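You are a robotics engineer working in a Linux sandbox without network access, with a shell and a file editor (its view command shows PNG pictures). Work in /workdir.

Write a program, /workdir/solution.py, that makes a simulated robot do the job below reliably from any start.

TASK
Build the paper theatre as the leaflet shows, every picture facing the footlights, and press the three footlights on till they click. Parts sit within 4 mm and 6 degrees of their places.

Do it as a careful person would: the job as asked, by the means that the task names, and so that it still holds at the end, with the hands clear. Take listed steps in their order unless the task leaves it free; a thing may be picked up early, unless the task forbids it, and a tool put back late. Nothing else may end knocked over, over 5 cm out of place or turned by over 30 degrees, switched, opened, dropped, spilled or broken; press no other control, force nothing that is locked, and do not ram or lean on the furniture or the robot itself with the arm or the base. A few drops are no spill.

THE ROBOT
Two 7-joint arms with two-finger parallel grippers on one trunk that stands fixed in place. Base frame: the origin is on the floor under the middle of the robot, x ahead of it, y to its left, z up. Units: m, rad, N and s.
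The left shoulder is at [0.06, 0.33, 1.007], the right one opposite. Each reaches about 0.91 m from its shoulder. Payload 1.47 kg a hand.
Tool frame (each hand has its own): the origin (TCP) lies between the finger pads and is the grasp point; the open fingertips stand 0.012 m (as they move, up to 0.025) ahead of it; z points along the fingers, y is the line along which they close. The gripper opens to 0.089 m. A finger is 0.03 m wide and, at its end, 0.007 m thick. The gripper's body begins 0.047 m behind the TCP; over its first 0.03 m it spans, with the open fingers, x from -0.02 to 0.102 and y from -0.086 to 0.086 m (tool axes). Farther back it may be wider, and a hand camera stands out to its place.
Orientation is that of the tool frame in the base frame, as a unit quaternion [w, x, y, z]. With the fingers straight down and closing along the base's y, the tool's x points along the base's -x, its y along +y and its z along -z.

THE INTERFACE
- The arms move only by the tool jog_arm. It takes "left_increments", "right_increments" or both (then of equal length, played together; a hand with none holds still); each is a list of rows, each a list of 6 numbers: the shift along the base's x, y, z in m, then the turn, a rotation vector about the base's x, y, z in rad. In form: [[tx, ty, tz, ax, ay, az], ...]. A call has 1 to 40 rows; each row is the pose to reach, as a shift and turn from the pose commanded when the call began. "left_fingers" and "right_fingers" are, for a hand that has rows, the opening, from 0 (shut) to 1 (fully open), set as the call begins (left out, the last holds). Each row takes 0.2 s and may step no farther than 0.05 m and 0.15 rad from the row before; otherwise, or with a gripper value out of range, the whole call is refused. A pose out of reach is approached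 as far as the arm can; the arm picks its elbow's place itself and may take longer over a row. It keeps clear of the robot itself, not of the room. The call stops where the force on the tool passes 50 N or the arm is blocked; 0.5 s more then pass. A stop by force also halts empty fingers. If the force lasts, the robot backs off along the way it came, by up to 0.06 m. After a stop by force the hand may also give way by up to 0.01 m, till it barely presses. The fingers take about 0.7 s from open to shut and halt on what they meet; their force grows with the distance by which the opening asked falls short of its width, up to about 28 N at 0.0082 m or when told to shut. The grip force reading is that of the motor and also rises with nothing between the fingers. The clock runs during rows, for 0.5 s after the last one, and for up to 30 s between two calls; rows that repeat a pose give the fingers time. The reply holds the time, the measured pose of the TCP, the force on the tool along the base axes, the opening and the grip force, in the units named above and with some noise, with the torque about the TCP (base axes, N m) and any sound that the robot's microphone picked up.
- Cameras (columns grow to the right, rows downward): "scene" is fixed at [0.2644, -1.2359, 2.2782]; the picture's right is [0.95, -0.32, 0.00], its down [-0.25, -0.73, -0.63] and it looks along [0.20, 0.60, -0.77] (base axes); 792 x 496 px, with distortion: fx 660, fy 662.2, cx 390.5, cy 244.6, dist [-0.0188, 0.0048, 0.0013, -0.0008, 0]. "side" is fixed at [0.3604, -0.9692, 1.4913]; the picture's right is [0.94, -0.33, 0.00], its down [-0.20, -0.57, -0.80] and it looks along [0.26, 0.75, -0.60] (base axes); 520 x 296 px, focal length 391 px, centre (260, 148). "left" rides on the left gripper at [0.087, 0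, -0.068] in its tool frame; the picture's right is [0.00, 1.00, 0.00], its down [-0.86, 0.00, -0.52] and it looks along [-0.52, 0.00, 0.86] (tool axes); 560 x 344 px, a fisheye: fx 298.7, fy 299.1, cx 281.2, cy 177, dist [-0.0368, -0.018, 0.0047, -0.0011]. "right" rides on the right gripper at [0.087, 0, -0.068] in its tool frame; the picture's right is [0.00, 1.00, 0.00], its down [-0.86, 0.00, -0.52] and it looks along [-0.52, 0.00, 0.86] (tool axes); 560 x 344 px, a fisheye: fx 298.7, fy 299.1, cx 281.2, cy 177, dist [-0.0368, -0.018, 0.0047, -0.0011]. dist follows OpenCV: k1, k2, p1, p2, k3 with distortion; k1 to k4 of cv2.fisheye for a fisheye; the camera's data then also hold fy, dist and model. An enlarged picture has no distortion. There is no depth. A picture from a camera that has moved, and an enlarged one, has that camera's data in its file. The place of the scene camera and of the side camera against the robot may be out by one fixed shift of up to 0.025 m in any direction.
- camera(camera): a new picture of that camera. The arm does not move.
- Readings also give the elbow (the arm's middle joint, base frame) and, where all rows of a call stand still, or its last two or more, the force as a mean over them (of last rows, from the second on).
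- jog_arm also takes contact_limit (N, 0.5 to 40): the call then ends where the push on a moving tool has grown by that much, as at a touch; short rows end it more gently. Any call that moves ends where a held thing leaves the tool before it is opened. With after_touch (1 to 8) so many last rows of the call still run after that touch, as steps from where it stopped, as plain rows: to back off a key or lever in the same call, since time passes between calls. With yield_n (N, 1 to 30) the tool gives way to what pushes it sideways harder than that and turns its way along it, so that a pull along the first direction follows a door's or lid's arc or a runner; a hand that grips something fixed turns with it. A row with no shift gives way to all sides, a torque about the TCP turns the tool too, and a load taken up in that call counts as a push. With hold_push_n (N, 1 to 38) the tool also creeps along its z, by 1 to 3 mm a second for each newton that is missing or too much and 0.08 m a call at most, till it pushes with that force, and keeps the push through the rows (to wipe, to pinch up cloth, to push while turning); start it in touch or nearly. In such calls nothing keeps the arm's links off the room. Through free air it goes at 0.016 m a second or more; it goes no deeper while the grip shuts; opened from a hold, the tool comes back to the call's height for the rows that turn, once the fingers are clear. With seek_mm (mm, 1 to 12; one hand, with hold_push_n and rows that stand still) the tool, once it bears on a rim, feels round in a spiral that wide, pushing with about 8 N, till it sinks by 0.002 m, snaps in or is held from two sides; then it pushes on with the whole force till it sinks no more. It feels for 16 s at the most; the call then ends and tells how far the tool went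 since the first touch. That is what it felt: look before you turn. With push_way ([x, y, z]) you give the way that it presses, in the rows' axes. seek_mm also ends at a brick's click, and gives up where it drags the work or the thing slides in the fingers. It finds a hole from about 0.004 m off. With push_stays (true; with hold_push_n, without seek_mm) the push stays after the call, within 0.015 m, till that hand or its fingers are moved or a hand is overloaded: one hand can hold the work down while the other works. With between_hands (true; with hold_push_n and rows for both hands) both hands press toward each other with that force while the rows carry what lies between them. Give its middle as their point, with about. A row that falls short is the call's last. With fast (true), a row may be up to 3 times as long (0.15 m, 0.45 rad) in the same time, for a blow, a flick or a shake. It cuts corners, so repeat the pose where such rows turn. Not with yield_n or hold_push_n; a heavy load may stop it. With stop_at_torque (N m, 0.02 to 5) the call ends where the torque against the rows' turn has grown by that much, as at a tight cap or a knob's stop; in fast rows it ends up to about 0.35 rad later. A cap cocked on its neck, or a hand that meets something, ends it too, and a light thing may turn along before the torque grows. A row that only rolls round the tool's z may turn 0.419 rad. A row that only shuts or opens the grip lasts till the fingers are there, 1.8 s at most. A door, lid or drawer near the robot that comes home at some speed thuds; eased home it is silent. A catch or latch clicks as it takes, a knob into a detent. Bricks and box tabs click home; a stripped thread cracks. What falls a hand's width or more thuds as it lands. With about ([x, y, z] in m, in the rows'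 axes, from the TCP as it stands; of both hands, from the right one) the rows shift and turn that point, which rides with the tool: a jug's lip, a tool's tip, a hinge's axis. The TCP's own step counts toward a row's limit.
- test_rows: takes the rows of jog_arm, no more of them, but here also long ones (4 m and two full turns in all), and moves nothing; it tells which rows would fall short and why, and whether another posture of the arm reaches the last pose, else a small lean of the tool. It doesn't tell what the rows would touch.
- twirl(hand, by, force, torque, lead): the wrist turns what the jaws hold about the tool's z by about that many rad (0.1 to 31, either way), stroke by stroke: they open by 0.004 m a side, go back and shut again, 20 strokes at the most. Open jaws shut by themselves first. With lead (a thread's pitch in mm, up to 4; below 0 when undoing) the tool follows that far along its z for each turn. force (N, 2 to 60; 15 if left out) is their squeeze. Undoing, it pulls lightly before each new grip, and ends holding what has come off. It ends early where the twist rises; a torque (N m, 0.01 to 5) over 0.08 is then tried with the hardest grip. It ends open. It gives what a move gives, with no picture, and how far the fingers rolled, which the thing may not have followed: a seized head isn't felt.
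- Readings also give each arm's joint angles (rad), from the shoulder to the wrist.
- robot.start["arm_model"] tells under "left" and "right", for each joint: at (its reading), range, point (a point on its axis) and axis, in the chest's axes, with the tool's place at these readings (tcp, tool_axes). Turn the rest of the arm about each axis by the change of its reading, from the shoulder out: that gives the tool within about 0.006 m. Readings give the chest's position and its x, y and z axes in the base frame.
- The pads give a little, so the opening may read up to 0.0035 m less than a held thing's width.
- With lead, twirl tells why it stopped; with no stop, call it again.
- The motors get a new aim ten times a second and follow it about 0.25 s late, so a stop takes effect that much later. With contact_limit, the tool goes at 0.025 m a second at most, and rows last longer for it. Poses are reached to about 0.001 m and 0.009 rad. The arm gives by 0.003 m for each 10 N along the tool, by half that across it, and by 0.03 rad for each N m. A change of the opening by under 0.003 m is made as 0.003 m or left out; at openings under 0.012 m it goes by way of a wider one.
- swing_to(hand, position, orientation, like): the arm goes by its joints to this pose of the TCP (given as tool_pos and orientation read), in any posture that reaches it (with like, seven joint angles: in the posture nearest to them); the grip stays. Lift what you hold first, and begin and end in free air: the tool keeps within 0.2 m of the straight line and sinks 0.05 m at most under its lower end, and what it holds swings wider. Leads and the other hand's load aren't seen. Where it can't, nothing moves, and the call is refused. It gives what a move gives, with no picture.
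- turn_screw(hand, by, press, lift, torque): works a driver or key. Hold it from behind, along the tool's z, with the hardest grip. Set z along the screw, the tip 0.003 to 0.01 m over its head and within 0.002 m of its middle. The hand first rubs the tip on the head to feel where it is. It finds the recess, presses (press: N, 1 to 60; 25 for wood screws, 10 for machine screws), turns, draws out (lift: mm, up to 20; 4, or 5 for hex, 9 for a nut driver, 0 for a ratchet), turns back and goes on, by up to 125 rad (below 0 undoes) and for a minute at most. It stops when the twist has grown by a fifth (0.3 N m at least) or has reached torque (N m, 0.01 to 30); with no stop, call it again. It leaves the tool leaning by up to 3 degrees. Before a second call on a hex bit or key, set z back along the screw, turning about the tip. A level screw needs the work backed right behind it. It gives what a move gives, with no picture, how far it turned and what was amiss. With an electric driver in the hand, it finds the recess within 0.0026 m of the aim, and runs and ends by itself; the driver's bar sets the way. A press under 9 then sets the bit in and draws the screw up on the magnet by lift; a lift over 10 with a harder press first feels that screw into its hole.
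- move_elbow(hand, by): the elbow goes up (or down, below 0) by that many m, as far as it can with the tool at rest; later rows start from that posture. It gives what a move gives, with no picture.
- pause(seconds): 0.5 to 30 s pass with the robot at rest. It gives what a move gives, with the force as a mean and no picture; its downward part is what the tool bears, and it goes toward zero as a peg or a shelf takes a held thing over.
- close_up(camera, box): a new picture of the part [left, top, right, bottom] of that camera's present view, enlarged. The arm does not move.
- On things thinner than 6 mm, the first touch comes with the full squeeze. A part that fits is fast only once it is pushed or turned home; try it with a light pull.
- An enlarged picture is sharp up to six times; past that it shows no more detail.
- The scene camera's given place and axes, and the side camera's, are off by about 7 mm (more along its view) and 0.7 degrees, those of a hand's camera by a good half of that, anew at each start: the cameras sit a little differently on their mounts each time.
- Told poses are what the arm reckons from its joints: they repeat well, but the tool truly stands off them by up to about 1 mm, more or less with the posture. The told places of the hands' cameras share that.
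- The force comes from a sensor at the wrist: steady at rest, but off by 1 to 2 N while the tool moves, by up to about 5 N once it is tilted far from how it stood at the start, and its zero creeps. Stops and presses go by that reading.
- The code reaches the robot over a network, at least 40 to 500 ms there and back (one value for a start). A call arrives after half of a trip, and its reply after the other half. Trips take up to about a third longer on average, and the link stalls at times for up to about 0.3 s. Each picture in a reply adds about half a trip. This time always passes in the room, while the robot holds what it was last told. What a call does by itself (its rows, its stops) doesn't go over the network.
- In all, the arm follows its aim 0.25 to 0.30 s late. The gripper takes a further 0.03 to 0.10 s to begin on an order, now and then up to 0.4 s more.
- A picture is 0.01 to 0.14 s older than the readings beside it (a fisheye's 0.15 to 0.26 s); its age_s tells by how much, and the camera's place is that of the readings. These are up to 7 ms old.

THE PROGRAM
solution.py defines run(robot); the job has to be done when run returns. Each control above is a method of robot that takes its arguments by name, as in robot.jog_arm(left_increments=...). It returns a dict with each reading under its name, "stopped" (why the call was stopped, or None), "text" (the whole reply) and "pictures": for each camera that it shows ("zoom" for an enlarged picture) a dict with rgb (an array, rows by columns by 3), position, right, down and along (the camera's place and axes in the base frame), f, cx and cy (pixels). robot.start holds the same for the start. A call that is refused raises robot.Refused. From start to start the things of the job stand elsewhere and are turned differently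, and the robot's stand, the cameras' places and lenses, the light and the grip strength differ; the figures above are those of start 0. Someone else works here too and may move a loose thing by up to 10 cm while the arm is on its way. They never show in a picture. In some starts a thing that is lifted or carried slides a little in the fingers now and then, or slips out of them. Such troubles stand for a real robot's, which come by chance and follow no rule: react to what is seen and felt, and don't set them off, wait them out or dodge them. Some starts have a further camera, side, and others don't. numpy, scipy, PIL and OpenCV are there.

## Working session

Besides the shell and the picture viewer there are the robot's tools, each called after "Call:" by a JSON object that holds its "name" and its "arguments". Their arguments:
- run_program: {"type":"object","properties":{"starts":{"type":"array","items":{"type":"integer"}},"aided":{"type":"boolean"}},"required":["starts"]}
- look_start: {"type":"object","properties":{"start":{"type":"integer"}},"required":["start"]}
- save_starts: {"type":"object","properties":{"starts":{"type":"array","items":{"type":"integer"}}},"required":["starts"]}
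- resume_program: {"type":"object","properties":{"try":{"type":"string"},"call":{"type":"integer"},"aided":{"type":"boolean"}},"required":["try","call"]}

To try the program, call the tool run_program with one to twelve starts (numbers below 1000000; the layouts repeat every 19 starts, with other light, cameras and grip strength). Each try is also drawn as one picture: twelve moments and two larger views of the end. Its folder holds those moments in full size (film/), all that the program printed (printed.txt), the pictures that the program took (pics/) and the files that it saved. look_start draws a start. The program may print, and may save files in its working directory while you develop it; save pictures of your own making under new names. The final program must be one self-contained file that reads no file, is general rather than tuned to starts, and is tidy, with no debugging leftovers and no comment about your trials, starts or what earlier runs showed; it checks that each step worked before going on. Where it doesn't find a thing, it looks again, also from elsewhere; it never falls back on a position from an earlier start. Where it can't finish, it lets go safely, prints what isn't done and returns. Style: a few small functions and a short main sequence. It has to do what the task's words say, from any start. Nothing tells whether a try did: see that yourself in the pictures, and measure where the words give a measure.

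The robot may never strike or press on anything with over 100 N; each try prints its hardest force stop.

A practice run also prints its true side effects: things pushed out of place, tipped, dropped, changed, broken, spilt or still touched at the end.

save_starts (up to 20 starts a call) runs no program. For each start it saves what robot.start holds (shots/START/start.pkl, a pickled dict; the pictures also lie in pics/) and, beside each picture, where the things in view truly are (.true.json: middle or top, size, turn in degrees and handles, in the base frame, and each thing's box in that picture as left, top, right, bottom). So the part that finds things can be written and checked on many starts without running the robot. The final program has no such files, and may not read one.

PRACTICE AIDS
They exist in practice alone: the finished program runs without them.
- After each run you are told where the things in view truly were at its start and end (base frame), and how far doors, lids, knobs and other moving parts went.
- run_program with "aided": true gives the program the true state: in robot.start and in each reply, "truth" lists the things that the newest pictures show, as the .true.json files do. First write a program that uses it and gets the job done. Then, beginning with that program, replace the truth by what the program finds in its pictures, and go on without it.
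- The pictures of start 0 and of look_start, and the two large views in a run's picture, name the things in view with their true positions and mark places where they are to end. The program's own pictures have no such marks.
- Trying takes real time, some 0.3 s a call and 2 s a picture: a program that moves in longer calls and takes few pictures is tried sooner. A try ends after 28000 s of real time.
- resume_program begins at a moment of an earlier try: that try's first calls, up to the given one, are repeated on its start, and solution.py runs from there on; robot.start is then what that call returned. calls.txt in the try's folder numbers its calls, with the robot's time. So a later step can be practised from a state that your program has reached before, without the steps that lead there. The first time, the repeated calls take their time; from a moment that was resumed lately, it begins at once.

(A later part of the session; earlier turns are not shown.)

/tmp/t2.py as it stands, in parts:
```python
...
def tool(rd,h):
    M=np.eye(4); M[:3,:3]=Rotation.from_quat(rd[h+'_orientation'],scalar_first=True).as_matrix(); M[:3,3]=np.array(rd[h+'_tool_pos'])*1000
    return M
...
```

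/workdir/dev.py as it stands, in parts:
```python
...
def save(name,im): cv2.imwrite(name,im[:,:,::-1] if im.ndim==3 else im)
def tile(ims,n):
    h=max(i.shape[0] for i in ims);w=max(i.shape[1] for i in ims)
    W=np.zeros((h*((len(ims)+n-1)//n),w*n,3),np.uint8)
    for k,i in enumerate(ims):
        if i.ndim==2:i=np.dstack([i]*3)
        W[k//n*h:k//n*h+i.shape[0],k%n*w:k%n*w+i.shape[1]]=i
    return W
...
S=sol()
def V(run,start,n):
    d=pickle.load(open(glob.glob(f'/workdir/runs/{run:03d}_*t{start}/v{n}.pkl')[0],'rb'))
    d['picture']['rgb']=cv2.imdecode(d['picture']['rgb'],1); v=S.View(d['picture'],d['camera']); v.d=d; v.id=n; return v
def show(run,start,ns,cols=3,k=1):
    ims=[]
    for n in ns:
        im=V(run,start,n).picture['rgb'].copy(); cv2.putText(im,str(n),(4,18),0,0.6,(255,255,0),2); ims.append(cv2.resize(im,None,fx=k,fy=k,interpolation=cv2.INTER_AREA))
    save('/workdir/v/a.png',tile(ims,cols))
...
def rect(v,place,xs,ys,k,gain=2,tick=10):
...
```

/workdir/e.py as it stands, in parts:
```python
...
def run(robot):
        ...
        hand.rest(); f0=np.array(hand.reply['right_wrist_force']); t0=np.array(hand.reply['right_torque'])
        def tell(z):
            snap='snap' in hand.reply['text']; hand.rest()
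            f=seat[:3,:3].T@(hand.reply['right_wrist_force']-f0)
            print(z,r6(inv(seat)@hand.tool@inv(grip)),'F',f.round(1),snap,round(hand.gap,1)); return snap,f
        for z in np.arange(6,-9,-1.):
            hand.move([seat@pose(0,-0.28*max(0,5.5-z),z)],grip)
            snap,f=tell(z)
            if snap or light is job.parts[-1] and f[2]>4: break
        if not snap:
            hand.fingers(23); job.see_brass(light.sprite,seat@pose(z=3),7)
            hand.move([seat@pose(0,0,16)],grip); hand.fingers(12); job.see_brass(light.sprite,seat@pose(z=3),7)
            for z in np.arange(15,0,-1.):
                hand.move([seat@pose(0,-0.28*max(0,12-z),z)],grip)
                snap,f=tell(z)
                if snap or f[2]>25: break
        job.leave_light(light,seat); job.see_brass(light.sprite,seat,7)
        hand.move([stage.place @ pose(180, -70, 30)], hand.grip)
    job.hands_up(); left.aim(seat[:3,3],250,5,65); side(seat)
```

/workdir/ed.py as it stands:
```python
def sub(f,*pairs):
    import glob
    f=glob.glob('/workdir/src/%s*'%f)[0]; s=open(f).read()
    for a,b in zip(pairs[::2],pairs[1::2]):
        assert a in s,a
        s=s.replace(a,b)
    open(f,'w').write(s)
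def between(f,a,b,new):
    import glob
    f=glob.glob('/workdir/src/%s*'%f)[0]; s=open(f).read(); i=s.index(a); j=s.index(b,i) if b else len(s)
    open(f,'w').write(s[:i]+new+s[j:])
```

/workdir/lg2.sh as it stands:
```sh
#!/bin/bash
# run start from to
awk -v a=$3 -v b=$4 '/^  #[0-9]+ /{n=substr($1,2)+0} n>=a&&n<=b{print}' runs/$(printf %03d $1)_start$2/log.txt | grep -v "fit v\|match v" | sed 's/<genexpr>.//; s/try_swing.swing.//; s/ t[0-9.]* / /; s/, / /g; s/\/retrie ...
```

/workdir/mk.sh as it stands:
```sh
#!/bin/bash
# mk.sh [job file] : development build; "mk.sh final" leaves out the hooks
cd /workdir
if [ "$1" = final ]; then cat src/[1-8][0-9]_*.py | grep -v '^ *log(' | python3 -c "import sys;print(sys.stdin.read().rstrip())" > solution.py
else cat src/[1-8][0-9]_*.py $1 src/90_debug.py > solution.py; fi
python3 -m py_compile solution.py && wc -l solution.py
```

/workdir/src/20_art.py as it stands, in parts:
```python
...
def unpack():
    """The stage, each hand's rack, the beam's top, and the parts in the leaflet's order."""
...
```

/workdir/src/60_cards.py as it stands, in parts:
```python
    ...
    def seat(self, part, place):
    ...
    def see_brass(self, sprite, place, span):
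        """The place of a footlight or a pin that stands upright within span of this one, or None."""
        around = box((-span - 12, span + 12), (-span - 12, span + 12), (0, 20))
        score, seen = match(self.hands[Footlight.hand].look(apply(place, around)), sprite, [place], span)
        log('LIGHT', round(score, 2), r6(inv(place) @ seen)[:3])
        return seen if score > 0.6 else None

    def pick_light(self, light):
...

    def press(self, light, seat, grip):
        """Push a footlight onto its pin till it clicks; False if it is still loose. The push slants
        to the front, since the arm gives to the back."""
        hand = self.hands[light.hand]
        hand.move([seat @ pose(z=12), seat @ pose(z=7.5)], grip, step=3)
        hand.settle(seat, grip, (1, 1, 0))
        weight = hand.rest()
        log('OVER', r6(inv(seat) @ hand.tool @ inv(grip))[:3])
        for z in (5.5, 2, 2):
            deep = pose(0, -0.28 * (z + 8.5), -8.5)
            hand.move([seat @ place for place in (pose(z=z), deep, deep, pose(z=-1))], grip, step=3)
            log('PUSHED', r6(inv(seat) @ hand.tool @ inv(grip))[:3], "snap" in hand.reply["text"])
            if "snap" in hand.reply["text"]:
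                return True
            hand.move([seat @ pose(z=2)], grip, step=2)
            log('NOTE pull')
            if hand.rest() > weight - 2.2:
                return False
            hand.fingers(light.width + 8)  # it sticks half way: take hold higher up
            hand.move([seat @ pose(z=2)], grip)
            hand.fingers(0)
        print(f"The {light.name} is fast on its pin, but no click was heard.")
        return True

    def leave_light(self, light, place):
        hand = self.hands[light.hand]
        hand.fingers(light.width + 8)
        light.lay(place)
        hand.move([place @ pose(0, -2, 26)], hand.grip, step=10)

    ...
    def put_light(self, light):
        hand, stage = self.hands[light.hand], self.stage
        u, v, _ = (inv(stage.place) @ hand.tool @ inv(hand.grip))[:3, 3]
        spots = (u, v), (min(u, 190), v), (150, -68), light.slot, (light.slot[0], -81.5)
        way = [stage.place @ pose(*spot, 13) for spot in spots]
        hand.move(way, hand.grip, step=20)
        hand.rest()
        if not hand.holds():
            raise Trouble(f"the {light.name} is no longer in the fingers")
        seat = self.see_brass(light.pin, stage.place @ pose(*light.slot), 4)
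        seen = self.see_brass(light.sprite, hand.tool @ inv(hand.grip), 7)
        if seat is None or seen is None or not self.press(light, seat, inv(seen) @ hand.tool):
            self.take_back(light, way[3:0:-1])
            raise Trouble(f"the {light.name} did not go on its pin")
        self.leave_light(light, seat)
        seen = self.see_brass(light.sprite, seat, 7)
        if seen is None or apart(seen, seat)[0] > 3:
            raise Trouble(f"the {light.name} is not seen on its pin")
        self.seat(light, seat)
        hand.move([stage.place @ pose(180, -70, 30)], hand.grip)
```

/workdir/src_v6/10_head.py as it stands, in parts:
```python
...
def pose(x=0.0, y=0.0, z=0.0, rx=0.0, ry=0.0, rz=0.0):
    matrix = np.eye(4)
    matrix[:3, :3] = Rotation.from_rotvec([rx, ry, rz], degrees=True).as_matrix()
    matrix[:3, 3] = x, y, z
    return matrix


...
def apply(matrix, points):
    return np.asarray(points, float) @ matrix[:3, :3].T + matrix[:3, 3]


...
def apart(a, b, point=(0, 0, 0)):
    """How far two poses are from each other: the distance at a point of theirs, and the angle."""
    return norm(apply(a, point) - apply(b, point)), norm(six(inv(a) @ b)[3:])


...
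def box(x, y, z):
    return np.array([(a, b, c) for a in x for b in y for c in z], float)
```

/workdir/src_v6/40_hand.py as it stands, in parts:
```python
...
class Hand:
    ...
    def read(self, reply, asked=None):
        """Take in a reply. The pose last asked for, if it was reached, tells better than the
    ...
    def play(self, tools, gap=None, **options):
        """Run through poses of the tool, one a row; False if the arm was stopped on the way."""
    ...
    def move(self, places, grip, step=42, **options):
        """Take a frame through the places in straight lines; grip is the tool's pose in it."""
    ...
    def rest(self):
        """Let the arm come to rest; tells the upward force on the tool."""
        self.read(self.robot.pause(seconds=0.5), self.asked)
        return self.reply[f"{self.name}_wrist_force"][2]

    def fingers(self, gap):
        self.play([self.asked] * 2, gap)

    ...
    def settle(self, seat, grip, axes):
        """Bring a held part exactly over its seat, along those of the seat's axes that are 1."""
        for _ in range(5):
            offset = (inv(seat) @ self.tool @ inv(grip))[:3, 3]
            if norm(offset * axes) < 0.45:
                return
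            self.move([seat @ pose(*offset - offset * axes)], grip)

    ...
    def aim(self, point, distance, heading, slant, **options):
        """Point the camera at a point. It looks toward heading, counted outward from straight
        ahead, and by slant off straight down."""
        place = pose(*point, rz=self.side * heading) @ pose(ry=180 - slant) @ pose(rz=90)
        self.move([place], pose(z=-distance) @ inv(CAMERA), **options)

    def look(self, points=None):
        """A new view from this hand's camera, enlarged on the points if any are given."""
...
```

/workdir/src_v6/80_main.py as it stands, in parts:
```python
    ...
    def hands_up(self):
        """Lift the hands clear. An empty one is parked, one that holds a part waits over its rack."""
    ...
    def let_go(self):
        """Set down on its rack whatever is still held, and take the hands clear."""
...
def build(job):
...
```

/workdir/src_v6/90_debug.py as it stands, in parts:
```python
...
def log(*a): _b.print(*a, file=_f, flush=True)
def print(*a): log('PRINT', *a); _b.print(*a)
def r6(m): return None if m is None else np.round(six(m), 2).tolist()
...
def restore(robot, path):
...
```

```bash
cd /workdir && grep "view\|LIGHT\|fingers" runs/063_start231/log.txt | cut -c1-150; python3 -c "
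from dev import *
ims=[V(63,231,n).picture['rgb'] for n in (1,2,3,4,5)]
v=V(62,229,150); im=v.picture['rgb'][90:190,20:160]; ims.append(cv2.resize(im,None,fx=4,fy=4,interpolation=cv2.INTER_CUBIC))
save('v/a.png',cv2.resize(tile(ims,3),None,fx=.8,fy=.8))"
```

```text
  #459 view 1 r see_brass/pick_light (560, 560)
LIGHT 0.94 [-1.8, 0.15, 0.0]
  #460 t794.9 r fingers/grasp/pick_light n2 at [560.9, -439.5, 833.6] e [-0.1, 0.3, 0.3, -0.1, 0.1, -0.3] F [-0.7, 2.0, 1.3] gap 34.1 0.0 q [1.2, 1.1,
  #463 t799.3 r fingers/shut/grasp/pick_light n2 at [560.9, -438.2, 787.9] e [-0.1, -0.1, -0.3, 0.2, -0.2, 0.2] F [-0.8, 2.0, 1.2] gap 14.7 21.8 q [1.
  #466 view 2 r see_brass (560, 560)
LIGHT 0.75 [-1.1, -0.1, 0.0]
  #467 view 3 r see_brass (560, 560)
LIGHT 0.83 [-0.3, 0.6, 0.0]
  #500 t843.6 r fingers n2 at [508.5, -148.7, 796.9] e [0.3, 0.4, -0.4, 0.4, 0.2, 0.2] F [9.1, 2.8, 36.3] gap 23.5 0.0 q [1.9, 1.1, -1.2, 2.4, 2.8, 0.
  #501 view 4 r see_brass (560, 560)
LIGHT 0.94 [-0.15, -0.3, 0.0]
  #503 t846.2 r fingers n2 at [503.1, -149.6, 798.2] e [0.0, -0.1, 0.2, 0.0, 0.0, -0.1] F [-0.9, 1.9, 1.5] gap 14.7 7.7 q [1.9, 1.0, -1.2, 2.4, 2.7, 0
  #504 view 5 r see_brass (560, 560)
LIGHT 0.91 [0.45, -0.45, 0.0]
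  #535 t878.9 r fingers/leave_light n2 at [507.8, -149.8, 801.3] e [0.3, -0.2, -0.0, -0.4, 0.3, -0.0] F [-1.1, 2.2, 1.4] gap 23.1 0.1 q [1.9, 1.0, -1.
  #537 view 6 r see_brass (560, 560)
LIGHT 0.2 [-6.9, -1.5, 0.0]
  #540 view 7 r see_brass/pick_light (560, 560)
LIGHT 0.95 [-1.2, -0.0, 0.0]
  #541 t887.1 r fingers/grasp/pick_light n2 at [565.1, -494.5, 833.1] e [-0.2, 0.2, -0.2, 0.1, -0.2, -0.1] F [-1.2, 2.0, 1.3] gap 34.1 0.0 q [1.0, 1.0
  #544 t891.5 r fingers/shut/grasp/pick_light n2 at [564.7, -493.9, 788.4] e [-0.4, -0.2, 0.1, -0.1, -0.0, -0.0] F [-1.1, 2.1, 1.5] gap 14.7 22.4 q [0
```

View /workdir/v/a.png

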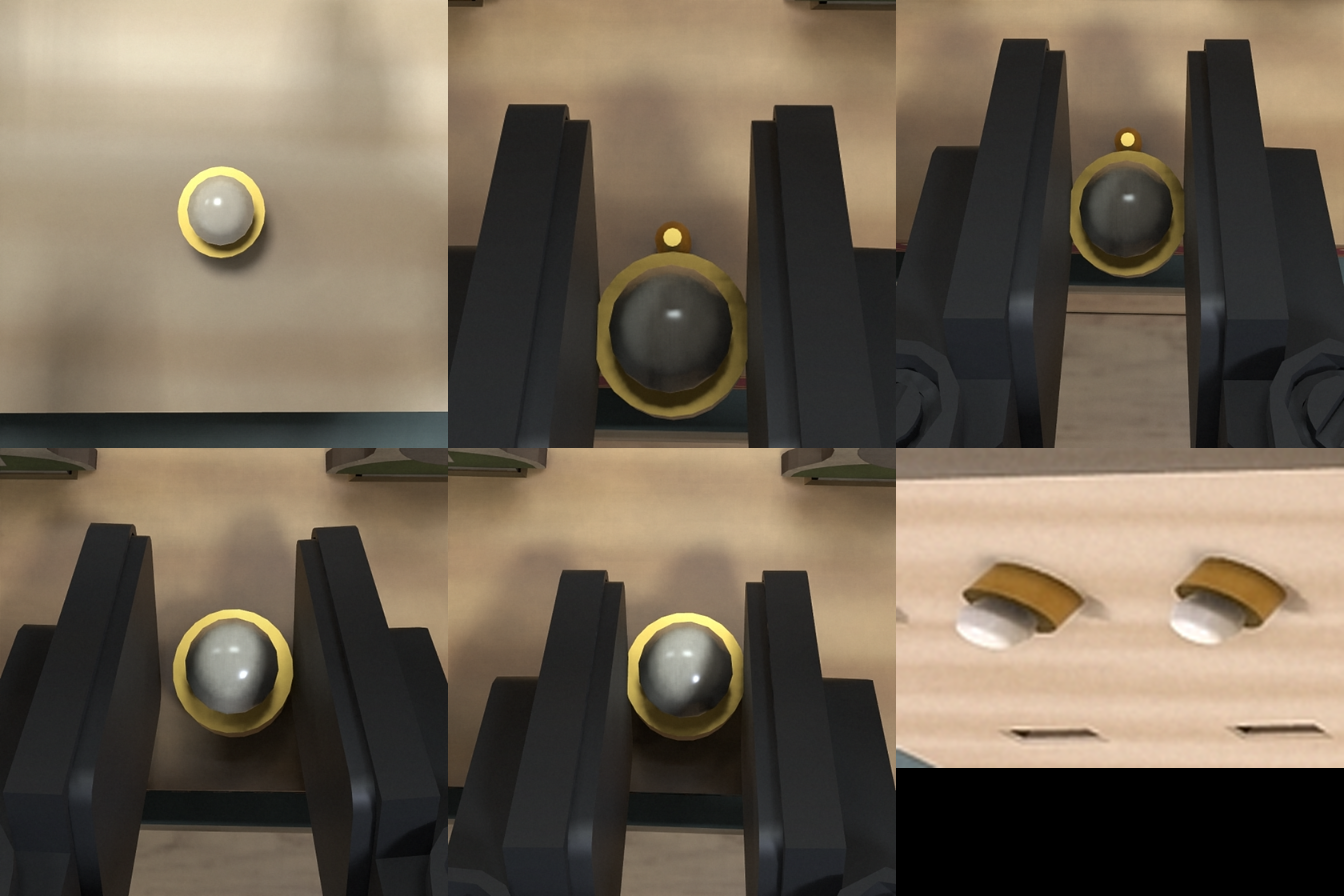

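```bash
cd /workdir && ./lg2.sh 63 231 502 502; python3 - <<'E'
s=open('e.py').read()
s=s.replace("if snap or light is job.parts[-1] and f[2]>4: break","if snap or f[2]>(3 if light is job.parts[-1] else 8): break")
s=s.replace("            hand.fingers(23); job","            hand.move([seat@pose(0,0,4.5)],grip); hand.fingers(23); job")
s=s.replace("hand.move([seat@pose(0,0,16)],grip); hand.fingers(12)","hand.move([seat@pose(0,0,16)],grip); hand.fingers(12.2)")
s=s.replace("for z in np.arange(15,0,-1.):","for z in np.arange(15,3,-1.):")
s=s.replace("""                hand.move([seat@pose(0,-0.28*max(0,12-z),z)],grip)
                snap,f=tell(z)
""","""                a=seat@pose(0,-0.28*max(0,12-z),z)@grip; hand.play([a,a])
                snap,f=tell(z); hand.asked=a
""")
open('e.py','w').write(s)
E
./mk.sh e.py
```

```text
  #502 r  n2 at [503.1 -149.5 798.0] e [-7.4 -0.4 -18.5 -0.4 2.5 0.8] F [-1.3 2.1 2.4] gap 23.1 0.0 
1820 solution.py
```

Call:
{"name": "resume_program", "arguments": {"try": "062_start231", "call": 457}}

```text
start 231: the program ran to its end; ended at 947 s after 125 calls; force stops 0; side effects: theatre light on the floor; picture: runs/064_start231/film.png
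truly, at the start (base frame, m): theatre stage middle [0.662, -0.15, 0.758], turned -85.0 degrees; night sky backdrop middle [0.768, 0.135, 0.814], turned -90.0 degrees; pine cut-out middle [0.71, 0.21, 0.81], turned -90.0 degrees; pine cut-out middle [0.781, -0.502, 0.81], turned -85.0 degrees; cottage cut-out middle [0.644, -0.363, 0.782], turned -85.0 degrees; left oak cut-out middle [0.777, -0.434, 0.809], turned -85.0 degrees; right oak cut-out middle [0.708, 0.063, 0.809], turned -90.0 degrees; deer cut-out middle [0.645, 0.136, 0.785], turned -90.0 degrees; fern cut-out middle [0.645, 0.21, 0.77], turned -90.0 degrees; fern cut-out middle [0.655, -0.502, 0.77], turned -85.0 degrees; fox cut-out middle [0.645, 0.06, 0.774], turned -90.0 degrees; toadstool cut-out middle [0.65, -0.433, 0.769], turned -85.0 degrees; hare cut-out middle [0.59, 0.21, 0.773], turned -90.0 degrees; left curtain pillar middle [0.708, 0.133, 0.819], turned -90.0 degrees; right curtain pillar middle [0.77, -0.35, 0.819], turned -85.0 degrees; star crest middle [0.59, 0.105, 0.768], turned -90.0 degrees
truly, at the end (base frame, m): theatre stage middle [0.588, -0.149, 0.758], turned -90.0 degrees; night sky backdrop middle [0.657, -0.148, 0.825], turned -90.0 degrees; pine cut-out middle [0.63, -0.088, 0.821], turned -90.0 degrees; pine cut-out middle [0.631, -0.209, 0.821], turned -90.0 degrees; cottage cut-out middle [0.63, -0.144, 0.793], turned -90.0 degrees; left oak cut-out middle [0.604, -0.079, 0.82], turned -90.0 degrees; right oak cut-out middle [0.605, -0.218, 0.82], turned -90.0 degrees; deer cut-out middle [0.604, -0.174, 0.796], turned -90.0 degrees; fern cut-out middle [0.578, -0.089, 0.781], turned -90.0 degrees; fern cut-out middle [0.579, -0.209, 0.781], turned -90.0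 degrees; fox cut-out middle [0.579, -0.135, 0.785], turned -90.0 degrees; toadstool cut-out middle [0.552, -0.111, 0.78], turned -90.0 degrees; hare cut-out middle [0.553, -0.18, 0.784], turned -89.0 degrees; left curtain pillar middle [0.552, -0.063, 0.83], turned -89.0 degrees; right curtain pillar middle [0.553, -0.236, 0.83], turned -90.0 degrees; star crest middle [0.553, -0.149, 0.923], turned -90.0 degrees
6.0 [-0.39, -0.35, 6.24, 0.2, 0.12, -0.14] F [-0.  -0.1  0. ] False 14.7
5.0 [-0.09, -0.31, 5.12, 0.1, 0.13, 0.37] F [ 0.4 -0.2  1.4] False 14.7
4.0 [0.06, -0.21, 4.62, 0.09, -0.23, 0.07] F [0.  0.5 2.2] False 14.7
3.0 [0.06, -0.11, 3.82, 0.09, -0.23, 0.07] F [0.1 0.1 4. ] False 14.7
2.0 [0.02, -0.11, 3.72, 0.1, 0.08, -0.03] F [0.8 1.4 4.8] False 14.7
1.0 [-0.11, -0.25, 2.94, 0.2, 0.28, 0.07] F [0.1 2.1 7.7] False 14.7
0.0 [0.05, -0.42, 1.89, 0.46, 0.23, -0.09] F [0.6 3.2 8.9] False 14.7
15.0 [-0.08, -0.44, 15.17, -0.16, 0.03, 0.07] F [ 0.1 -0.3  0.1] False 12.1
14.0 [-0.18, -0.43, 14.07, -0.16, 0.03, 0.07] F [-0.  -0.1  0.1] False 12.1
13.0 [-0.08, -0.54, 13.47, -0.16, 0.03, 0.07] F [-0.  -0.3  0.3] False 12.1
12.0 [0.12, -0.54, 12.17, -0.16, 0.03, 0.07] F [-0.2 -0.3  0.2] False 12.1
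11.0 [0.02, -0.74, 11.17, -0.16, 0.03, 0.07] F [ 0.2 -0.3  0.5] False 12.1
10.0 [-0.18, -0.73, 9.97, -0.16, 0.03, 0.07] F [ 0.1 -0.3  0.3] False 12.1
9.0 [-0.08, -0.58, 9.79, -0.06, 0.03, 0.07] F [0.1 0.2 2.9] False 12.1
8.0 [0.21, -0.94, 9.61, 0.05, 0.08, -0.04] F [-0.1 -0.6  5.6] False 12.3
7.0 [0.4, -1.69, 8.69, -0.06, 0.03, 0.07] F [ 0.4 -0.3  4.8] False 13.2
6.0 [1.11, -2.15, 7.81, 0.04, -0.13, -0.14] F [1.2 0.1 5.6] False 13.6
5.0 [1.1, -2.8, 6.39, -0.06, -0.13, -0.14] F [ 1.2 -0.9  5.2] False 14.1
4.0 [1.4, -3.05, 6.01, 0.04, -0.13, -0.14] F [ 1.3 -0.4  5. ] False 14.1
6.0 [-0.17, -0.44, 6.05, -0.31, -0.2, -0.03] F [ 0.2  0.2 -0.1] False 14.7
5.0 [0.08, 0.32, 5.24, 0.21, 0.27, 0.06] F [0.3 1.4 2.1] False 14.7
4.0 [0.12, 0.24, 4.31, 0.05, 0.01, 0.07] F [-0.9  2.   3.1] False 14.7
15.0 [0.4, -0.52, 15.49, -0.05, 0.01, 0.07] F [ 0.1 -0.2  0.2] False 12.1
14.0 [0.21, -0.42, 14.49, -0.05, 0.01, 0.07] F [ 0.2 -0.2  0. ] False 12.1
13.0 [0.11, -0.42, 13.39, -0.05, 0.01, 0.07] F [0.2 0.2 0.1] False 12.1
12.0 [0.4, -0.52, 12.29, -0.05, 0.01, 0.07] F [ 0.2 -0.   0. ] False 12.1
11.0 [0.4, -0.52, 11.19, -0.05, 0.01, 0.07] F [-0.1  0.   0.1] False 12.1
10.0 [-0.31, -1.21, 10.29, -0.05, 0.01, 0.07] F [-0.  -0.1  0.1] False 12.1
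9.0 [-0.21, -1.21, 9.09, -0.05, 0.01, 0.07] F [0.1 0.2 0.2] False 12.1
8.0 [-0.21, -1.11, 7.99, -0.05, 0.01, 0.07] F [ 0.2 -0.   0.2] False 12.1
7.0 [-0.31, -1.11, 7.19, -0.05, 0.01, 0.07] F [ 0.2 -0.   0.3] False 12.1
6.0 [-0.13, -2.51, 6.29, -0.05, 0.01, 0.07] F [ 0.1 -0.   0. ] False 12.1
5.0 [-0.13, -2.51, 5.09, -0.05, 0.01, 0.07] F [0.  0.  0.5] False 12.1
4.0 [-0.13, -2.61, 3.99, -0.05, 0.01, 0.07] F [ 0.1 -0.   0.1] False 12.1
```

```bash
cd /workdir && cat > e.py <<'E'
FROM=3
def run(robot):
    job=restore(robot,'062_start231/ck457'); hand=job.hands['right']; left=job.hands['left']; stage=job.stage
    for light in job.parts[-2:]:
        light.grip=pose(z=5.6)@light.grip; light.width=11.5; light.tip+=5.6
        job.pick_light(light); print('gap',hand.gap)
        u, v, _ = (inv(stage.place) @ hand.tool @ inv(hand.grip))[:3, 3]
        spots = (u, v), (min(u, 190), v), (150, -68), light.slot, (light.slot[0], -81.5)
        way = [stage.place @ pose(*spot, 13) for spot in spots]
        hand.move(way, hand.grip, step=20); hand.rest()
        seat = job.see_brass(light.pin, stage.place @ pose(*light.slot), 4)
        seen = job.see_brass(light.sprite, hand.tool @ inv(hand.grip), 7)
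        grip=inv(seen)@hand.tool
        hand.move([seat @ pose(z=12), seat @ pose(z=7.5)], grip, step=3)
        hand.settle(seat, grip, (1, 1, 0))
        hand.rest(); f0=np.array(hand.reply['right_wrist_force'])
        def go(*ps):
            ts=[seat@pose(0,*p)@grip for p in ps]; hand.play(ts+[ts[-1]]*3); hand.asked=ts[-1]
            f=seat[:3,:3].T@(hand.reply['right_wrist_force']-f0)
            print(np.round(ps[-1],1),r6(inv(seat)@hand.tool@inv(grip))[:3],'F',f.round(1),'snap' in hand.reply['text'],round(hand.gap,1))
        if light is job.parts[-2]:
            for sl in (0,0.15,0.3):
                go((0,5.5),(-sl*2,3.5),(-sl*4,1.5)); go((0,5.5),(0,7.5))
        go((0,5.5),*[(-0.15*k,5.5-k) for k in (2,4,6,8,10)]); go((0,-1))
        light.width=15; job.leave_light(light,seat); job.see_brass(light.sprite,seat,7)
        hand.move([stage.place @ pose(180, -70, 30)], hand.grip)
    job.hands_up(); left.aim(seat[:3,3],300,5,65); left.look(apply(seat,box((-70,20),(-20,20),(0,30))))
E
./mk.sh e.py
```

```text
1813 solution.py
```

Call:
{"name": "resume_program", "arguments": {"try": "062_start231", "call": 457}}

```text
start 231: the program ran to its end; ended at 807 s after 10 calls; force stops 0; side effects: theatre light is still touched; picture: runs/065_start231/film.png
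truly, at the start (base frame, m): theatre stage middle [0.662, -0.15, 0.758], turned -85.0 degrees; night sky backdrop middle [0.768, 0.135, 0.814], turned -90.0 degrees; pine cut-out middle [0.71, 0.21, 0.81], turned -90.0 degrees; pine cut-out middle [0.781, -0.502, 0.81], turned -85.0 degrees; cottage cut-out middle [0.644, -0.363, 0.782], turned -85.0 degrees; left oak cut-out middle [0.777, -0.434, 0.809], turned -85.0 degrees; right oak cut-out middle [0.708, 0.063, 0.809], turned -90.0 degrees; deer cut-out middle [0.645, 0.136, 0.785], turned -90.0 degrees; fern cut-out middle [0.645, 0.21, 0.77], turned -90.0 degrees; fern cut-out middle [0.655, -0.502, 0.77], turned -85.0 degrees; fox cut-out middle [0.645, 0.06, 0.774], turned -90.0 degrees; toadstool cut-out middle [0.65, -0.433, 0.769], turned -85.0 degrees; hare cut-out middle [0.59, 0.21, 0.773], turned -90.0 degrees; left curtain pillar middle [0.708, 0.133, 0.819], turned -90.0 degrees; right curtain pillar middle [0.77, -0.35, 0.819], turned -85.0 degrees; star crest middle [0.59, 0.105, 0.768], turned -90.0 degrees
truly, at the end (base frame, m): theatre stage middle [0.588, -0.149, 0.758], turned -90.0 degrees; night sky backdrop middle [0.657, -0.148, 0.825], turned -90.0 degrees; pine cut-out middle [0.63, -0.088, 0.821], turned -90.0 degrees; pine cut-out middle [0.631, -0.209, 0.821], turned -90.0 degrees; cottage cut-out middle [0.63, -0.144, 0.793], turned -90.0 degrees; left oak cut-out middle [0.604, -0.08, 0.82], turned -90.0 degrees; right oak cut-out middle [0.605, -0.218, 0.82], turned -90.0 degrees; deer cut-out middle [0.605, -0.174, 0.796], turned -90.0 degrees; fern cut-out middle [0.578, -0.089, 0.781], turned -90.0 degrees; fern cut-out middle [0.579, -0.209, 0.781], turned -90.0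 degrees; fox cut-out middle [0.579, -0.135, 0.785], turned -90.0 degrees; toadstool cut-out middle [0.552, -0.111, 0.78], turned -90.0 degrees; hare cut-out middle [0.553, -0.18, 0.784], turned -89.0 degrees; left curtain pillar middle [0.552, -0.063, 0.83], turned -89.0 degrees; right curtain pillar middle [0.553, -0.236, 0.83], turned -90.0 degrees; star crest middle [0.553, -0.149, 0.923], turned -90.0 degrees
gap 11.2
numpy.linalg.LinAlgError: 0-dimensional array given. Array must be at least two-dimensional
```

```bash
cd /workdir && grep LIGHT runs/065_start231/log.txt; sed -i 's/grip=inv(seen)@hand.tool/grip=hand.grip/' e.py; ./mk.sh e.py
```

```text
LIGHT 0.94 [-1.05, 0.45, 0.0]
LIGHT 0.77 [-0.9, -0.3, 0.0]
LIGHT 0.5 [0.3, 1.5, 0.0]
1813 solution.py
```

Call:
{"name": "resume_program", "arguments": {"try": "062_start231", "call": 457}}

```text
start 231: the program ran to its end; ended at 800 s after 7 calls; force stops 0; side effects: none; picture: runs/066_start231/film.png
truly, at the start (base frame, m): theatre stage middle [0.662, -0.15, 0.758], turned -85.0 degrees; night sky backdrop middle [0.768, 0.135, 0.814], turned -90.0 degrees; pine cut-out middle [0.71, 0.21, 0.81], turned -90.0 degrees; pine cut-out middle [0.781, -0.502, 0.81], turned -85.0 degrees; cottage cut-out middle [0.644, -0.363, 0.782], turned -85.0 degrees; left oak cut-out middle [0.777, -0.434, 0.809], turned -85.0 degrees; right oak cut-out middle [0.708, 0.063, 0.809], turned -90.0 degrees; deer cut-out middle [0.645, 0.136, 0.785], turned -90.0 degrees; fern cut-out middle [0.645, 0.21, 0.77], turned -90.0 degrees; fern cut-out middle [0.655, -0.502, 0.77], turned -85.0 degrees; fox cut-out middle [0.645, 0.06, 0.774], turned -90.0 degrees; toadstool cut-out middle [0.65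, -0.433, 0.769], turned -85.0 degrees; hare cut-out middle [0.59, 0.21, 0.773], turned -90.0 degrees; left curtain pillar middle [0.708, 0.133, 0.819], turned -90.0 degrees; right curtain pillar middle [0.77, -0.35, 0.819], turned -85.0 degrees; star crest middle [0.59, 0.105, 0.768], turned -90.0 degrees
truly, at the end (base frame, m): theatre stage middle [0.588, -0.149, 0.758], turned -90.0 degrees; night sky backdrop middle [0.657, -0.148, 0.825], turned -90.0 degrees; pine cut-out middle [0.63, -0.088, 0.821], turned -90.0 degrees; pine cut-out middle [0.631, -0.209, 0.821], turned -90.0 degrees; cottage cut-out middle [0.63, -0.144, 0.793], turned -90.0 degrees; left oak cut-out middle [0.604, -0.08, 0.82], turned -90.0 degrees; right oak cut-out middle [0.605, -0.218, 0.82], turned -90.0 degrees; deer cut-out middle [0.605, -0.174, 0.796], turned -90.0 degrees; fern cut-out middle [0.578, -0.089, 0.781], turned -90.0 degrees; fern cut-out middle [0.579, -0.209, 0.781], turned -90.0 degrees; fox cut-out middle [0.579, -0.135, 0.785], turned -90.0 degrees; toadstool cut-out middle [0.552, -0.111, 0.78], turned -90.0 degrees; hare cut-out middle [0.553, -0.18, 0.784], turned -89.0 degrees; left curtain pillar middle [0.552, -0.063, 0.83], turned -89.0 degrees; right curtain pillar middle [0.553, -0.236, 0.83], turned -90.0 degrees; star crest middle [0.553, -0.149, 0.923], turned -90.0 degrees
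<run_path>.Trouble: the fingers missed the middle footlight
```

```bash
cd /workdir && ./lg2.sh 66 231 457 470; python3 -c "
from dev import *
import glob
ims=[V(65,231,n).picture['rgb'] for n in (2,3)]
# side views of the footlights on the rack
st,racks,beam,parts=S.unpack()
import re
l=[l for l in open('runs/062_start229/log.txt') if 'fit v123 pale rack' in l][0]
m=re.search(r'from (\[.*?\]) moved (\[.*?\])',l); R=S.pose(*eval(m[1]))@S.pose(*eval(m[2]))
for n in (131,132):
    v=V(62,229,n); p=R@S.pose(0,-88); eye=v.camera[:3,3]; d=eye-p[:3,3]
    pl=S.pose(*p[:3,3],rz=np.degrees(np.arctan2(d[1],d[0]))+90)@S.pose(rx=np.degrees(np.arccos(d[2]/np.linalg.norm(d))))
    print('slant',np.degrees(np.arccos(d[2]/np.linalg.norm(d))))
    ims.append(rect(v,pl,(-18,18),(-10,26),15.5,1.2,5))
save('v/a.png',cv2.resize(tile(ims,4),None,fx=.7,fy=.7))"
```

```text
  #458 r pick_light n5 at [560.9 -440.3 839.0] e [-0.1 -0.4 0.1 -0.0 -0.0 -0.3] F [-1.1 2.0 1.3] gap 60.1 0.0 
  #459 view 1 r see_brass/pick_light (560 560)
LIGHT 0.94 [-1.05 0.45 0.0]
  #460 r fingers/grasp/pick_light n2 at [560.8 -440.1 839.0] e [-0.2 -0.1 0.1 -0.1 -0.0 -0.2] F [-0.8 2.1 1.3] gap 29.9 0.1 
  #461 r grasp/pick_light n2 at [561.0 -438.1 816.7] e [-0.4 0.7 0.1 -0.0 -0.0 -0.3] F [-0.8 1.9 1.1] gap 29.9 0.2 
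  #462 r grasp/pick_light n2 at [561.7 -438.6 793.8] e [0.3 0.2 -0.1 -0.1 -0.0 0.2] F [-0.9 2.0 1.4] gap 29.9 0.1 
GRIP middle footlight [-0.19 0.32 -0.13 -0.0 -0.11 0.2]
  #463 r fingers/shut/grasp/pick_light n2 at [561.6 -438.7 793.7] e [0.1 0.1 -0.2 -0.1 -0.0 0.1] F [-1.1 2.2 1.2] gap 14.7 21.1 
  #464 r fingers/shut/grasp/pick_light n2 at [561.6 -438.7 793.7] e [0.1 0.1 -0.1 -0.1 -0.0 0.1] F [-1.0 2.2 1.3] gap 29.7 0.1 
Traceback (most recent call last):
  File "solution.py" line 1811 in run
    try: _run(_Spy(robot))
         ~~~~^^^^^^^^^^^^^
  File "solution.py" line 1709 in run
    job.pick_light(light); print('gap',hand.gap)
    ~~~~~~~~~~~~~~^^^^^^^
  File "solution.py" line 1299 in pick_light
    self.grasp(light)
    ~~~~~~~~~~^^^^^^^
  File "solution.py" line 1171 in grasp
    hand.shut(part part.place part.width)
    ~~~~~~~~~^^^^^^^^^^^^^^^^^^^^^^^^^^^^^^
  File "solution.py" line 726 in shut
    raise Trouble(f"the fingers missed the {part.name}")
<run_path>.Trouble: the fingers missed the middle footlight

PRINT <run_path>.Trouble: the fingers missed the middle footlight
real 5 cpu 1
slant 46.73549090766021
slant 50.934054805556926
```

View /workdir/v/a.png

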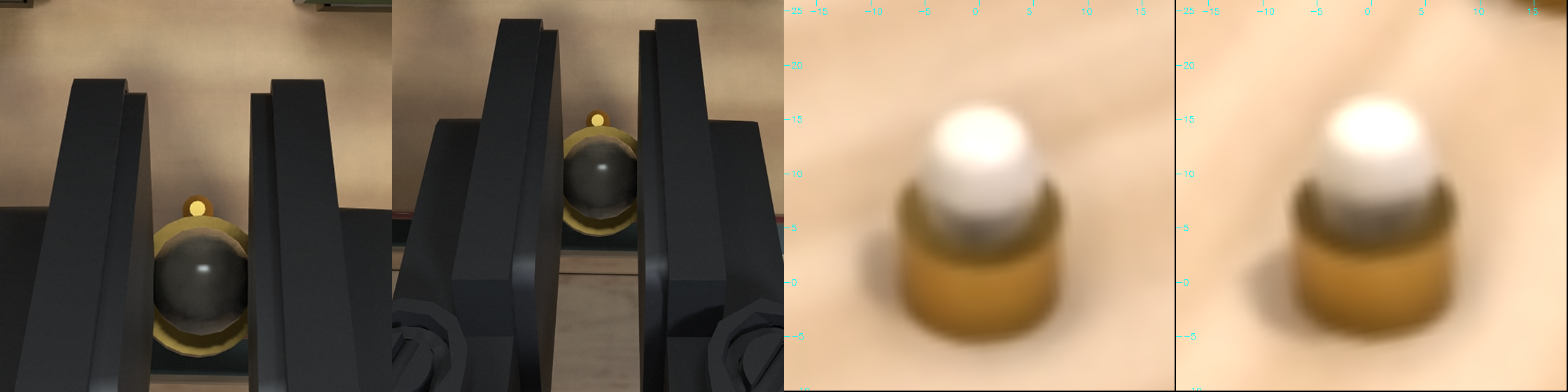

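```bash
cd /workdir && sed -i 's/5\.6/6.7/g' e.py; ./mk.sh e.py
```

```text
1813 solution.py
```

Call:
{"name": "resume_program", "arguments": {"try": "062_start231", "call": 457}}

```text
start 231: the program ran to its end; ended at 841 s after 32 calls; force stops 0; side effects: none; picture: runs/067_start231/film.png
truly, at the start (base frame, m): theatre stage middle [0.662, -0.15, 0.758], turned -85.0 degrees; night sky backdrop middle [0.768, 0.135, 0.814], turned -90.0 degrees; pine cut-out middle [0.71, 0.21, 0.81], turned -90.0 degrees; pine cut-out middle [0.781, -0.502, 0.81], turned -85.0 degrees; cottage cut-out middle [0.644, -0.363, 0.782], turned -85.0 degrees; left oak cut-out middle [0.777, -0.434, 0.809], turned -85.0 degrees; right oak cut-out middle [0.708, 0.063, 0.809], turned -90.0 degrees; deer cut-out middle [0.645, 0.136, 0.785], turned -90.0 degrees; fern cut-out middle [0.645, 0.21, 0.77], turned -90.0 degrees; fern cut-out middle [0.655, -0.502, 0.77], turned -85.0 degrees; fox cut-out middle [0.645, 0.06, 0.774], turned -90.0 degrees; toadstool cut-out middle [0.65, -0.433, 0.769], turned -85.0 degrees; hare cut-out middle [0.59, 0.21, 0.773], turned -90.0 degrees; left curtain pillar middle [0.708, 0.133, 0.819], turned -90.0 degrees; right curtain pillar middle [0.77, -0.35, 0.819], turned -85.0 degrees; star crest middle [0.59, 0.105, 0.768], turned -90.0 degrees
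truly, at the end (base frame, m): theatre stage middle [0.588, -0.149, 0.758], turned -90.0 degrees; night sky backdrop middle [0.657, -0.148, 0.825], turned -90.0 degrees; pine cut-out middle [0.63, -0.088, 0.821], turned -90.0 degrees; pine cut-out middle [0.631, -0.209, 0.821], turned -90.0 degrees; cottage cut-out middle [0.63, -0.144, 0.793], turned -90.0 degrees; left oak cut-out middle [0.604, -0.08, 0.82], turned -90.0 degrees; right oak cut-out middle [0.605, -0.218, 0.82], turned -90.0 degrees; deer cut-out middle [0.605, -0.174, 0.796], turned -90.0 degrees; fern cut-out middle [0.578, -0.089, 0.781], turned -90.0 degrees; fern cut-out middle [0.579, -0.209, 0.781], turned -90.0 degrees; fox cut-out middle [0.579, -0.135, 0.785], turned -90.0 degrees; toadstool cut-out middle [0.552, -0.111, 0.78], turned -90.0 degrees; hare cut-out middle [0.553, -0.18, 0.784], turned -89.0 degrees; left curtain pillar middle [0.552, -0.063, 0.83], turned -89.0 degrees; right curtain pillar middle [0.553, -0.236, 0.83], turned -90.0 degrees; star crest middle [0.553, -0.149, 0.923], turned -90.0 degrees
gap 11.2
[0.  1.5] [0.0, 0.85, 3.52] F [ 0.2 -0.8  5.1] False 11.2
[0.  7.5] [0.1, 0.28, 7.3] F [ 0.3  0.3 -0.4] False 11.2
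[-0.6  1.5] [0.16, 0.61, 3.76] F [-0.2  1.8  3.9] False 11.2
[0.  7.5] [0.27, 0.48, 7.1] F [ 0.1  0.2 -0.3] False 11.2
[-1.2  1.5] [0.19, 0.31, 3.46] F [-0.1  1.7  4.3] False 11.2
[0.  7.5] [0.17, -0.02, 7.0] F [ 0.1  0.1 -0.5] False 11.2
[-1.5 -4.5] [0.57, 0.4, 0.99] F [-0.1  0.4 11.3] False 11.2
[ 0 -1] [0.6, 0.4, 0.94] F [ 0.2 -0.3  4.1] False 11.2
<run_path>.Trouble: the fingers missed the right footlight
```

```bash
cd /workdir && ./lg2.sh 67 231 473 490 | grep -v "File\|^  *[~a-z]"; python3 -c "
from dev import *
show(67,231,[3,4,5],3,.7)"
```

```text
  #473 r go n6 at [511.4 -148.6 812.3] e [1.0 -0.1 2.2 -0.1 -0.4 0.0] F [0.8 2.5 5.4] gap 11.2 21.9 
PRINT [-0.6  1.5] [0.16 0.61 3.76] F [-0.2  1.8  3.9] False 11.2
  #474 r go n5 at [511.5 -148.7 815.7] e [0.5 -0.2 -0.4 -0.1 -0.0 0.1] F [-0.8 2.2 1.2] gap 11.2 21.1 
PRINT [0.  7.5] [0.27 0.48 7.1] F [ 0.1  0.2 -0.3] False 11.2
  #475 r go n6 at [511.1 -148.7 812.0] e [1.3 -0.2 1.9 -0.0 -0.4 0.2] F [0.7 2.4 5.8] gap 11.2 21.7 
PRINT [-1.2  1.5] [0.19 0.31 3.46] F [-0.1  1.7  4.3] False 11.2
  #476 r go n5 at [511.0 -148.6 815.6] e [-0.0 -0.1 -0.5 -0.1 -0.0 0.1] F [-0.9 2.2 1.0] gap 11.2 21.6 
PRINT [0.  7.5] [0.17 -0.02 7.0] F [ 0.1  0.1 -0.5] False 11.2
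  #477 r go n9 at [511.1 -149.1 809.5] e [1.6 -0.6 5.4 0.1 -0.5 -0.0] F [-0.6 2.4 12.8] gap 11.2 22.4 
PRINT [-1.5 -4.5] [0.57 0.4 0.99] F [-0.1  0.4 11.3] False 11.2
  #478 r go n4 at [511.3 -149.1 809.5] e [0.3 -0.6 1.9 -0.0 -0.2 0.2] F [-1.3 2.1 5.6] gap 11.2 21.7 
PRINT [ 0 -1] [0.6 0.4 0.94] F [ 0.2 -0.3  4.1] False 11.2
  #479 r fingers/leave_light n2 at [511.3 -149.1 809.8] e [0.3 -0.6 2.2 -0.0 -0.2 0.2] F [-0.9 2.1 1.4] gap 22.9 0.0 
  #480 r leave_light n5 at [508.8 -148.8 833.4] e [-0.2 -0.3 -1.2 0.0 -0.2 0.1] F [-1.0 2.3 1.1] gap 22.9 0.1 
  #481 view 4 r see_brass (560 560)
LIGHT 0.93 [0.0 -0.15 0.0]
  #482 r  n9 at [511.7 -329.7 837.7] e [-0.6 -0.3 -0.9 -0.0 -0.1 0.2] F [-0.7 2.2 1.4] gap 22.9 0.1 
  #483 r pick_light n9 at [565.1 -494.6 839.7] e [-0.2 0.2 -0.3 -0.1 0.1 -0.1] F [-1.1 2.3 1.3] gap 59.6 0.0 
  #484 view 5 r see_brass/pick_light (560 560)
LIGHT 0.95 [-1.65 0.45 0.0]
  #485 r fingers/grasp/pick_light n2 at [565.0 -494.5 839.7] e [-0.2 0.2 -0.2 -0.1 0.1 -0.0] F [-0.9 2.2 1.5] gap 30.8 0.0 
  #486 r grasp/pick_light n2 at [565.8 -492.9 816.0] e [0.2 0.2 -0.6 -0.1 0.1 -0.1] F [-1.0 1.9 1.4] gap 30.8 0.0 
  #487 r grasp/pick_light n2 at [565.7 -493.1 794.8] e [0.1 -0.0 -0.2 -0.1 0.1 -0.1] F [-1.2 2.0 1.5] gap 30.8 0.1 
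GRIP right footlight [0.1 -0.03 -0.25 -0.16 -0.1 -0.06]
  #488 r fingers/shut/grasp/pick_light n2 at [565.7 -493.1 794.7] e [0.0 -0.0 -0.3 -0.1 0.1 -0.0] F [-1.0 2.1 1.3] gap 0.0 17.7 stopped in row 2 (
     TEXT stopped in row 2 (right hand): the held thing left the tool; the commanded pose is now the measured one
  #489 r fingers/shut/grasp/pick_light n2 at [565.7 -493.2 794.8] e [0.0 -0.1 0.1 0.0 0.0 -0.0] F [-1.1 2.1 1.2] gap 30.8 0.0 
Traceback (most recent call last):
<run_path>.Trouble: the fingers missed the right footlight

PRINT <run_path>.Trouble: the fingers missed the right footlight
real 57 cpu 1
```

View /workdir/v/a.png

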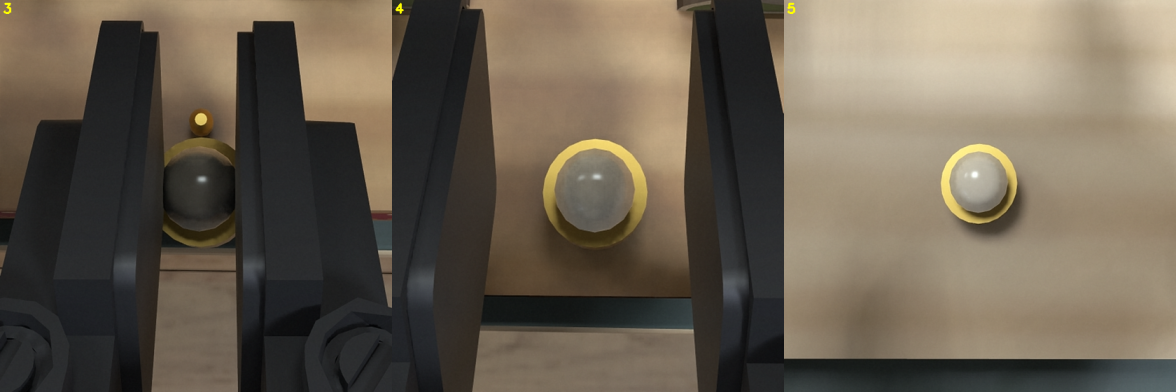

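```bash
cd /workdir && python3 - <<'E'
from ed import *
between('60','    def press(self','    def leave_light','''    def on_pin(self, light, seat):
        seen = self.see_brass(light.sprite, seat, 7)
        return seen is not None and apart(seen, seat)[0] < 2.5

    def press(self, light, seat, grip):
        """Push a footlight onto its pin till it clicks; False if it is still loose. The push slants
        to the front, since the arm gives to the back. A footlight that slides in the fingers first
        is taken by its bulb, so that they bear on its rim."""
        hand, bulb, deep = self.hands[light.hand], pose(z=6) @ grip, pose(0, -2.8, -8.5)
        hand.move([seat @ pose(z=12), seat @ pose(z=7.5)], grip, step=3)
        hand.settle(seat, grip, (1, 1, 0))
        weight = hand.rest()
        log('OVER', r6(inv(seat) @ hand.tool @ inv(grip))[:3])
        for z, hold in ((5.5, grip), (2, bulb), (2, bulb)):
            hand.move([seat @ place for place in (pose(z=z), deep, deep, pose(z=-2))], hold, step=3)
            log('PUSHED', r6(inv(seat) @ hand.tool @ inv(hold))[:3], "snap" in hand.reply["text"])
            if "snap" in hand.reply["text"]:
                return True
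            if not self.on_pin(light, seat):
                return False
            hand.fingers(light.width + 8)
            hand.grip = pose(z=3) @ bulb
            hand.move([seat], hand.grip, step=3)
            hand.settle(seat, hand.grip, (1, 1, 1))
            hand.fingers(0)
        hand.move([seat @ pose(z=2.5)], hand.grip)
        log('NOTE pull')
        return hand.rest() < weight - 2.5

''')
sub('60','''        seen = self.see_brass(light.sprite, seat, 7)
        if seen is None or apart(seen, seat)[0] > 3:
''','''        if not self.on_pin(light, seat):
''')
E
cat > e.py <<'E'
FROM=3
def run(robot):
    job=restore(robot,'062_start231/ck457'); job.seat(job.parts[0],job.parts[0].place); build(job); job.let_go()
    print(*[l for l in open('log.txt') if l.startswith(('PUSHED','LIGHT','PORTAL','NOTE')) or 'press' in l and ' F ' in l],sep='')
E
sed -i "s/\[l for l in/[l.split(' q ')[0].rstrip()+chr(10) for l in/" e.py; ./mk.sh e.py
```

```text
1794 solution.py
```

Call:
{"name": "resume_program", "arguments": {"try": "062_start231", "call": 457}}

```text
start 231: the program ran to its end; ended at 941 s after 78 calls; force stops 0; side effects: none; picture: runs/068_start231/film.png
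truly, at the start (base frame, m): theatre stage middle [0.662, -0.15, 0.758], turned -85.0 degrees; night sky backdrop middle [0.768, 0.135, 0.814], turned -90.0 degrees; pine cut-out middle [0.71, 0.21, 0.81], turned -90.0 degrees; pine cut-out middle [0.781, -0.502, 0.81], turned -85.0 degrees; cottage cut-out middle [0.644, -0.363, 0.782], turned -85.0 degrees; left oak cut-out middle [0.777, -0.434, 0.809], turned -85.0 degrees; right oak cut-out middle [0.708, 0.063, 0.809], turned -90.0 degrees; deer cut-out middle [0.645, 0.136, 0.785], turned -90.0 degrees; fern cut-out middle [0.645, 0.21, 0.77], turned -90.0 degrees; fern cut-out middle [0.655, -0.502, 0.77], turned -85.0 degrees; fox cut-out middle [0.645, 0.06, 0.774], turned -90.0 degrees; toadstool cut-out middle [0.65, -0.433, 0.769], turned -85.0 degrees; hare cut-out middle [0.59, 0.21, 0.773], turned -90.0 degrees; left curtain pillar middle [0.708, 0.133, 0.819], turned -90.0 degrees; right curtain pillar middle [0.77, -0.35, 0.819], turned -85.0 degrees; star crest middle [0.59, 0.105, 0.768], turned -90.0 degrees
truly, at the end (base frame, m): theatre stage middle [0.588, -0.149, 0.758], turned -90.0 degrees; night sky backdrop middle [0.657, -0.148, 0.825], turned -90.0 degrees; pine cut-out middle [0.63, -0.088, 0.821], turned -90.0 degrees; pine cut-out middle [0.631, -0.209, 0.821], turned -90.0 degrees; cottage cut-out middle [0.63, -0.144, 0.793], turned -90.0 degrees; left oak cut-out middle [0.604, -0.08, 0.82], turned -90.0 degrees; right oak cut-out middle [0.605, -0.218, 0.82], turned -90.0 degrees; deer cut-out middle [0.605, -0.174, 0.796], turned -90.0 degrees; fern cut-out middle [0.578, -0.089, 0.781], turned -90.0 degrees; fern cut-out middle [0.579, -0.209, 0.781], turned -90.0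 degrees; fox cut-out middle [0.579, -0.135, 0.785], turned -90.0 degrees; toadstool cut-out middle [0.552, -0.111, 0.78], turned -90.0 degrees; hare cut-out middle [0.553, -0.18, 0.784], turned -89.0 degrees; left curtain pillar middle [0.552, -0.063, 0.83], turned -90.0 degrees; right curtain pillar middle [0.553, -0.236, 0.83], turned -90.0 degrees; star crest middle [0.553, -0.149, 0.923], turned -90.0 degrees
Trouble with the right footlight: stopped in row 9 (right hand): the held thing left the tool; the commanded pose is now the measured one
TypeError: print() got an unexpected keyword argument 'sep'
```

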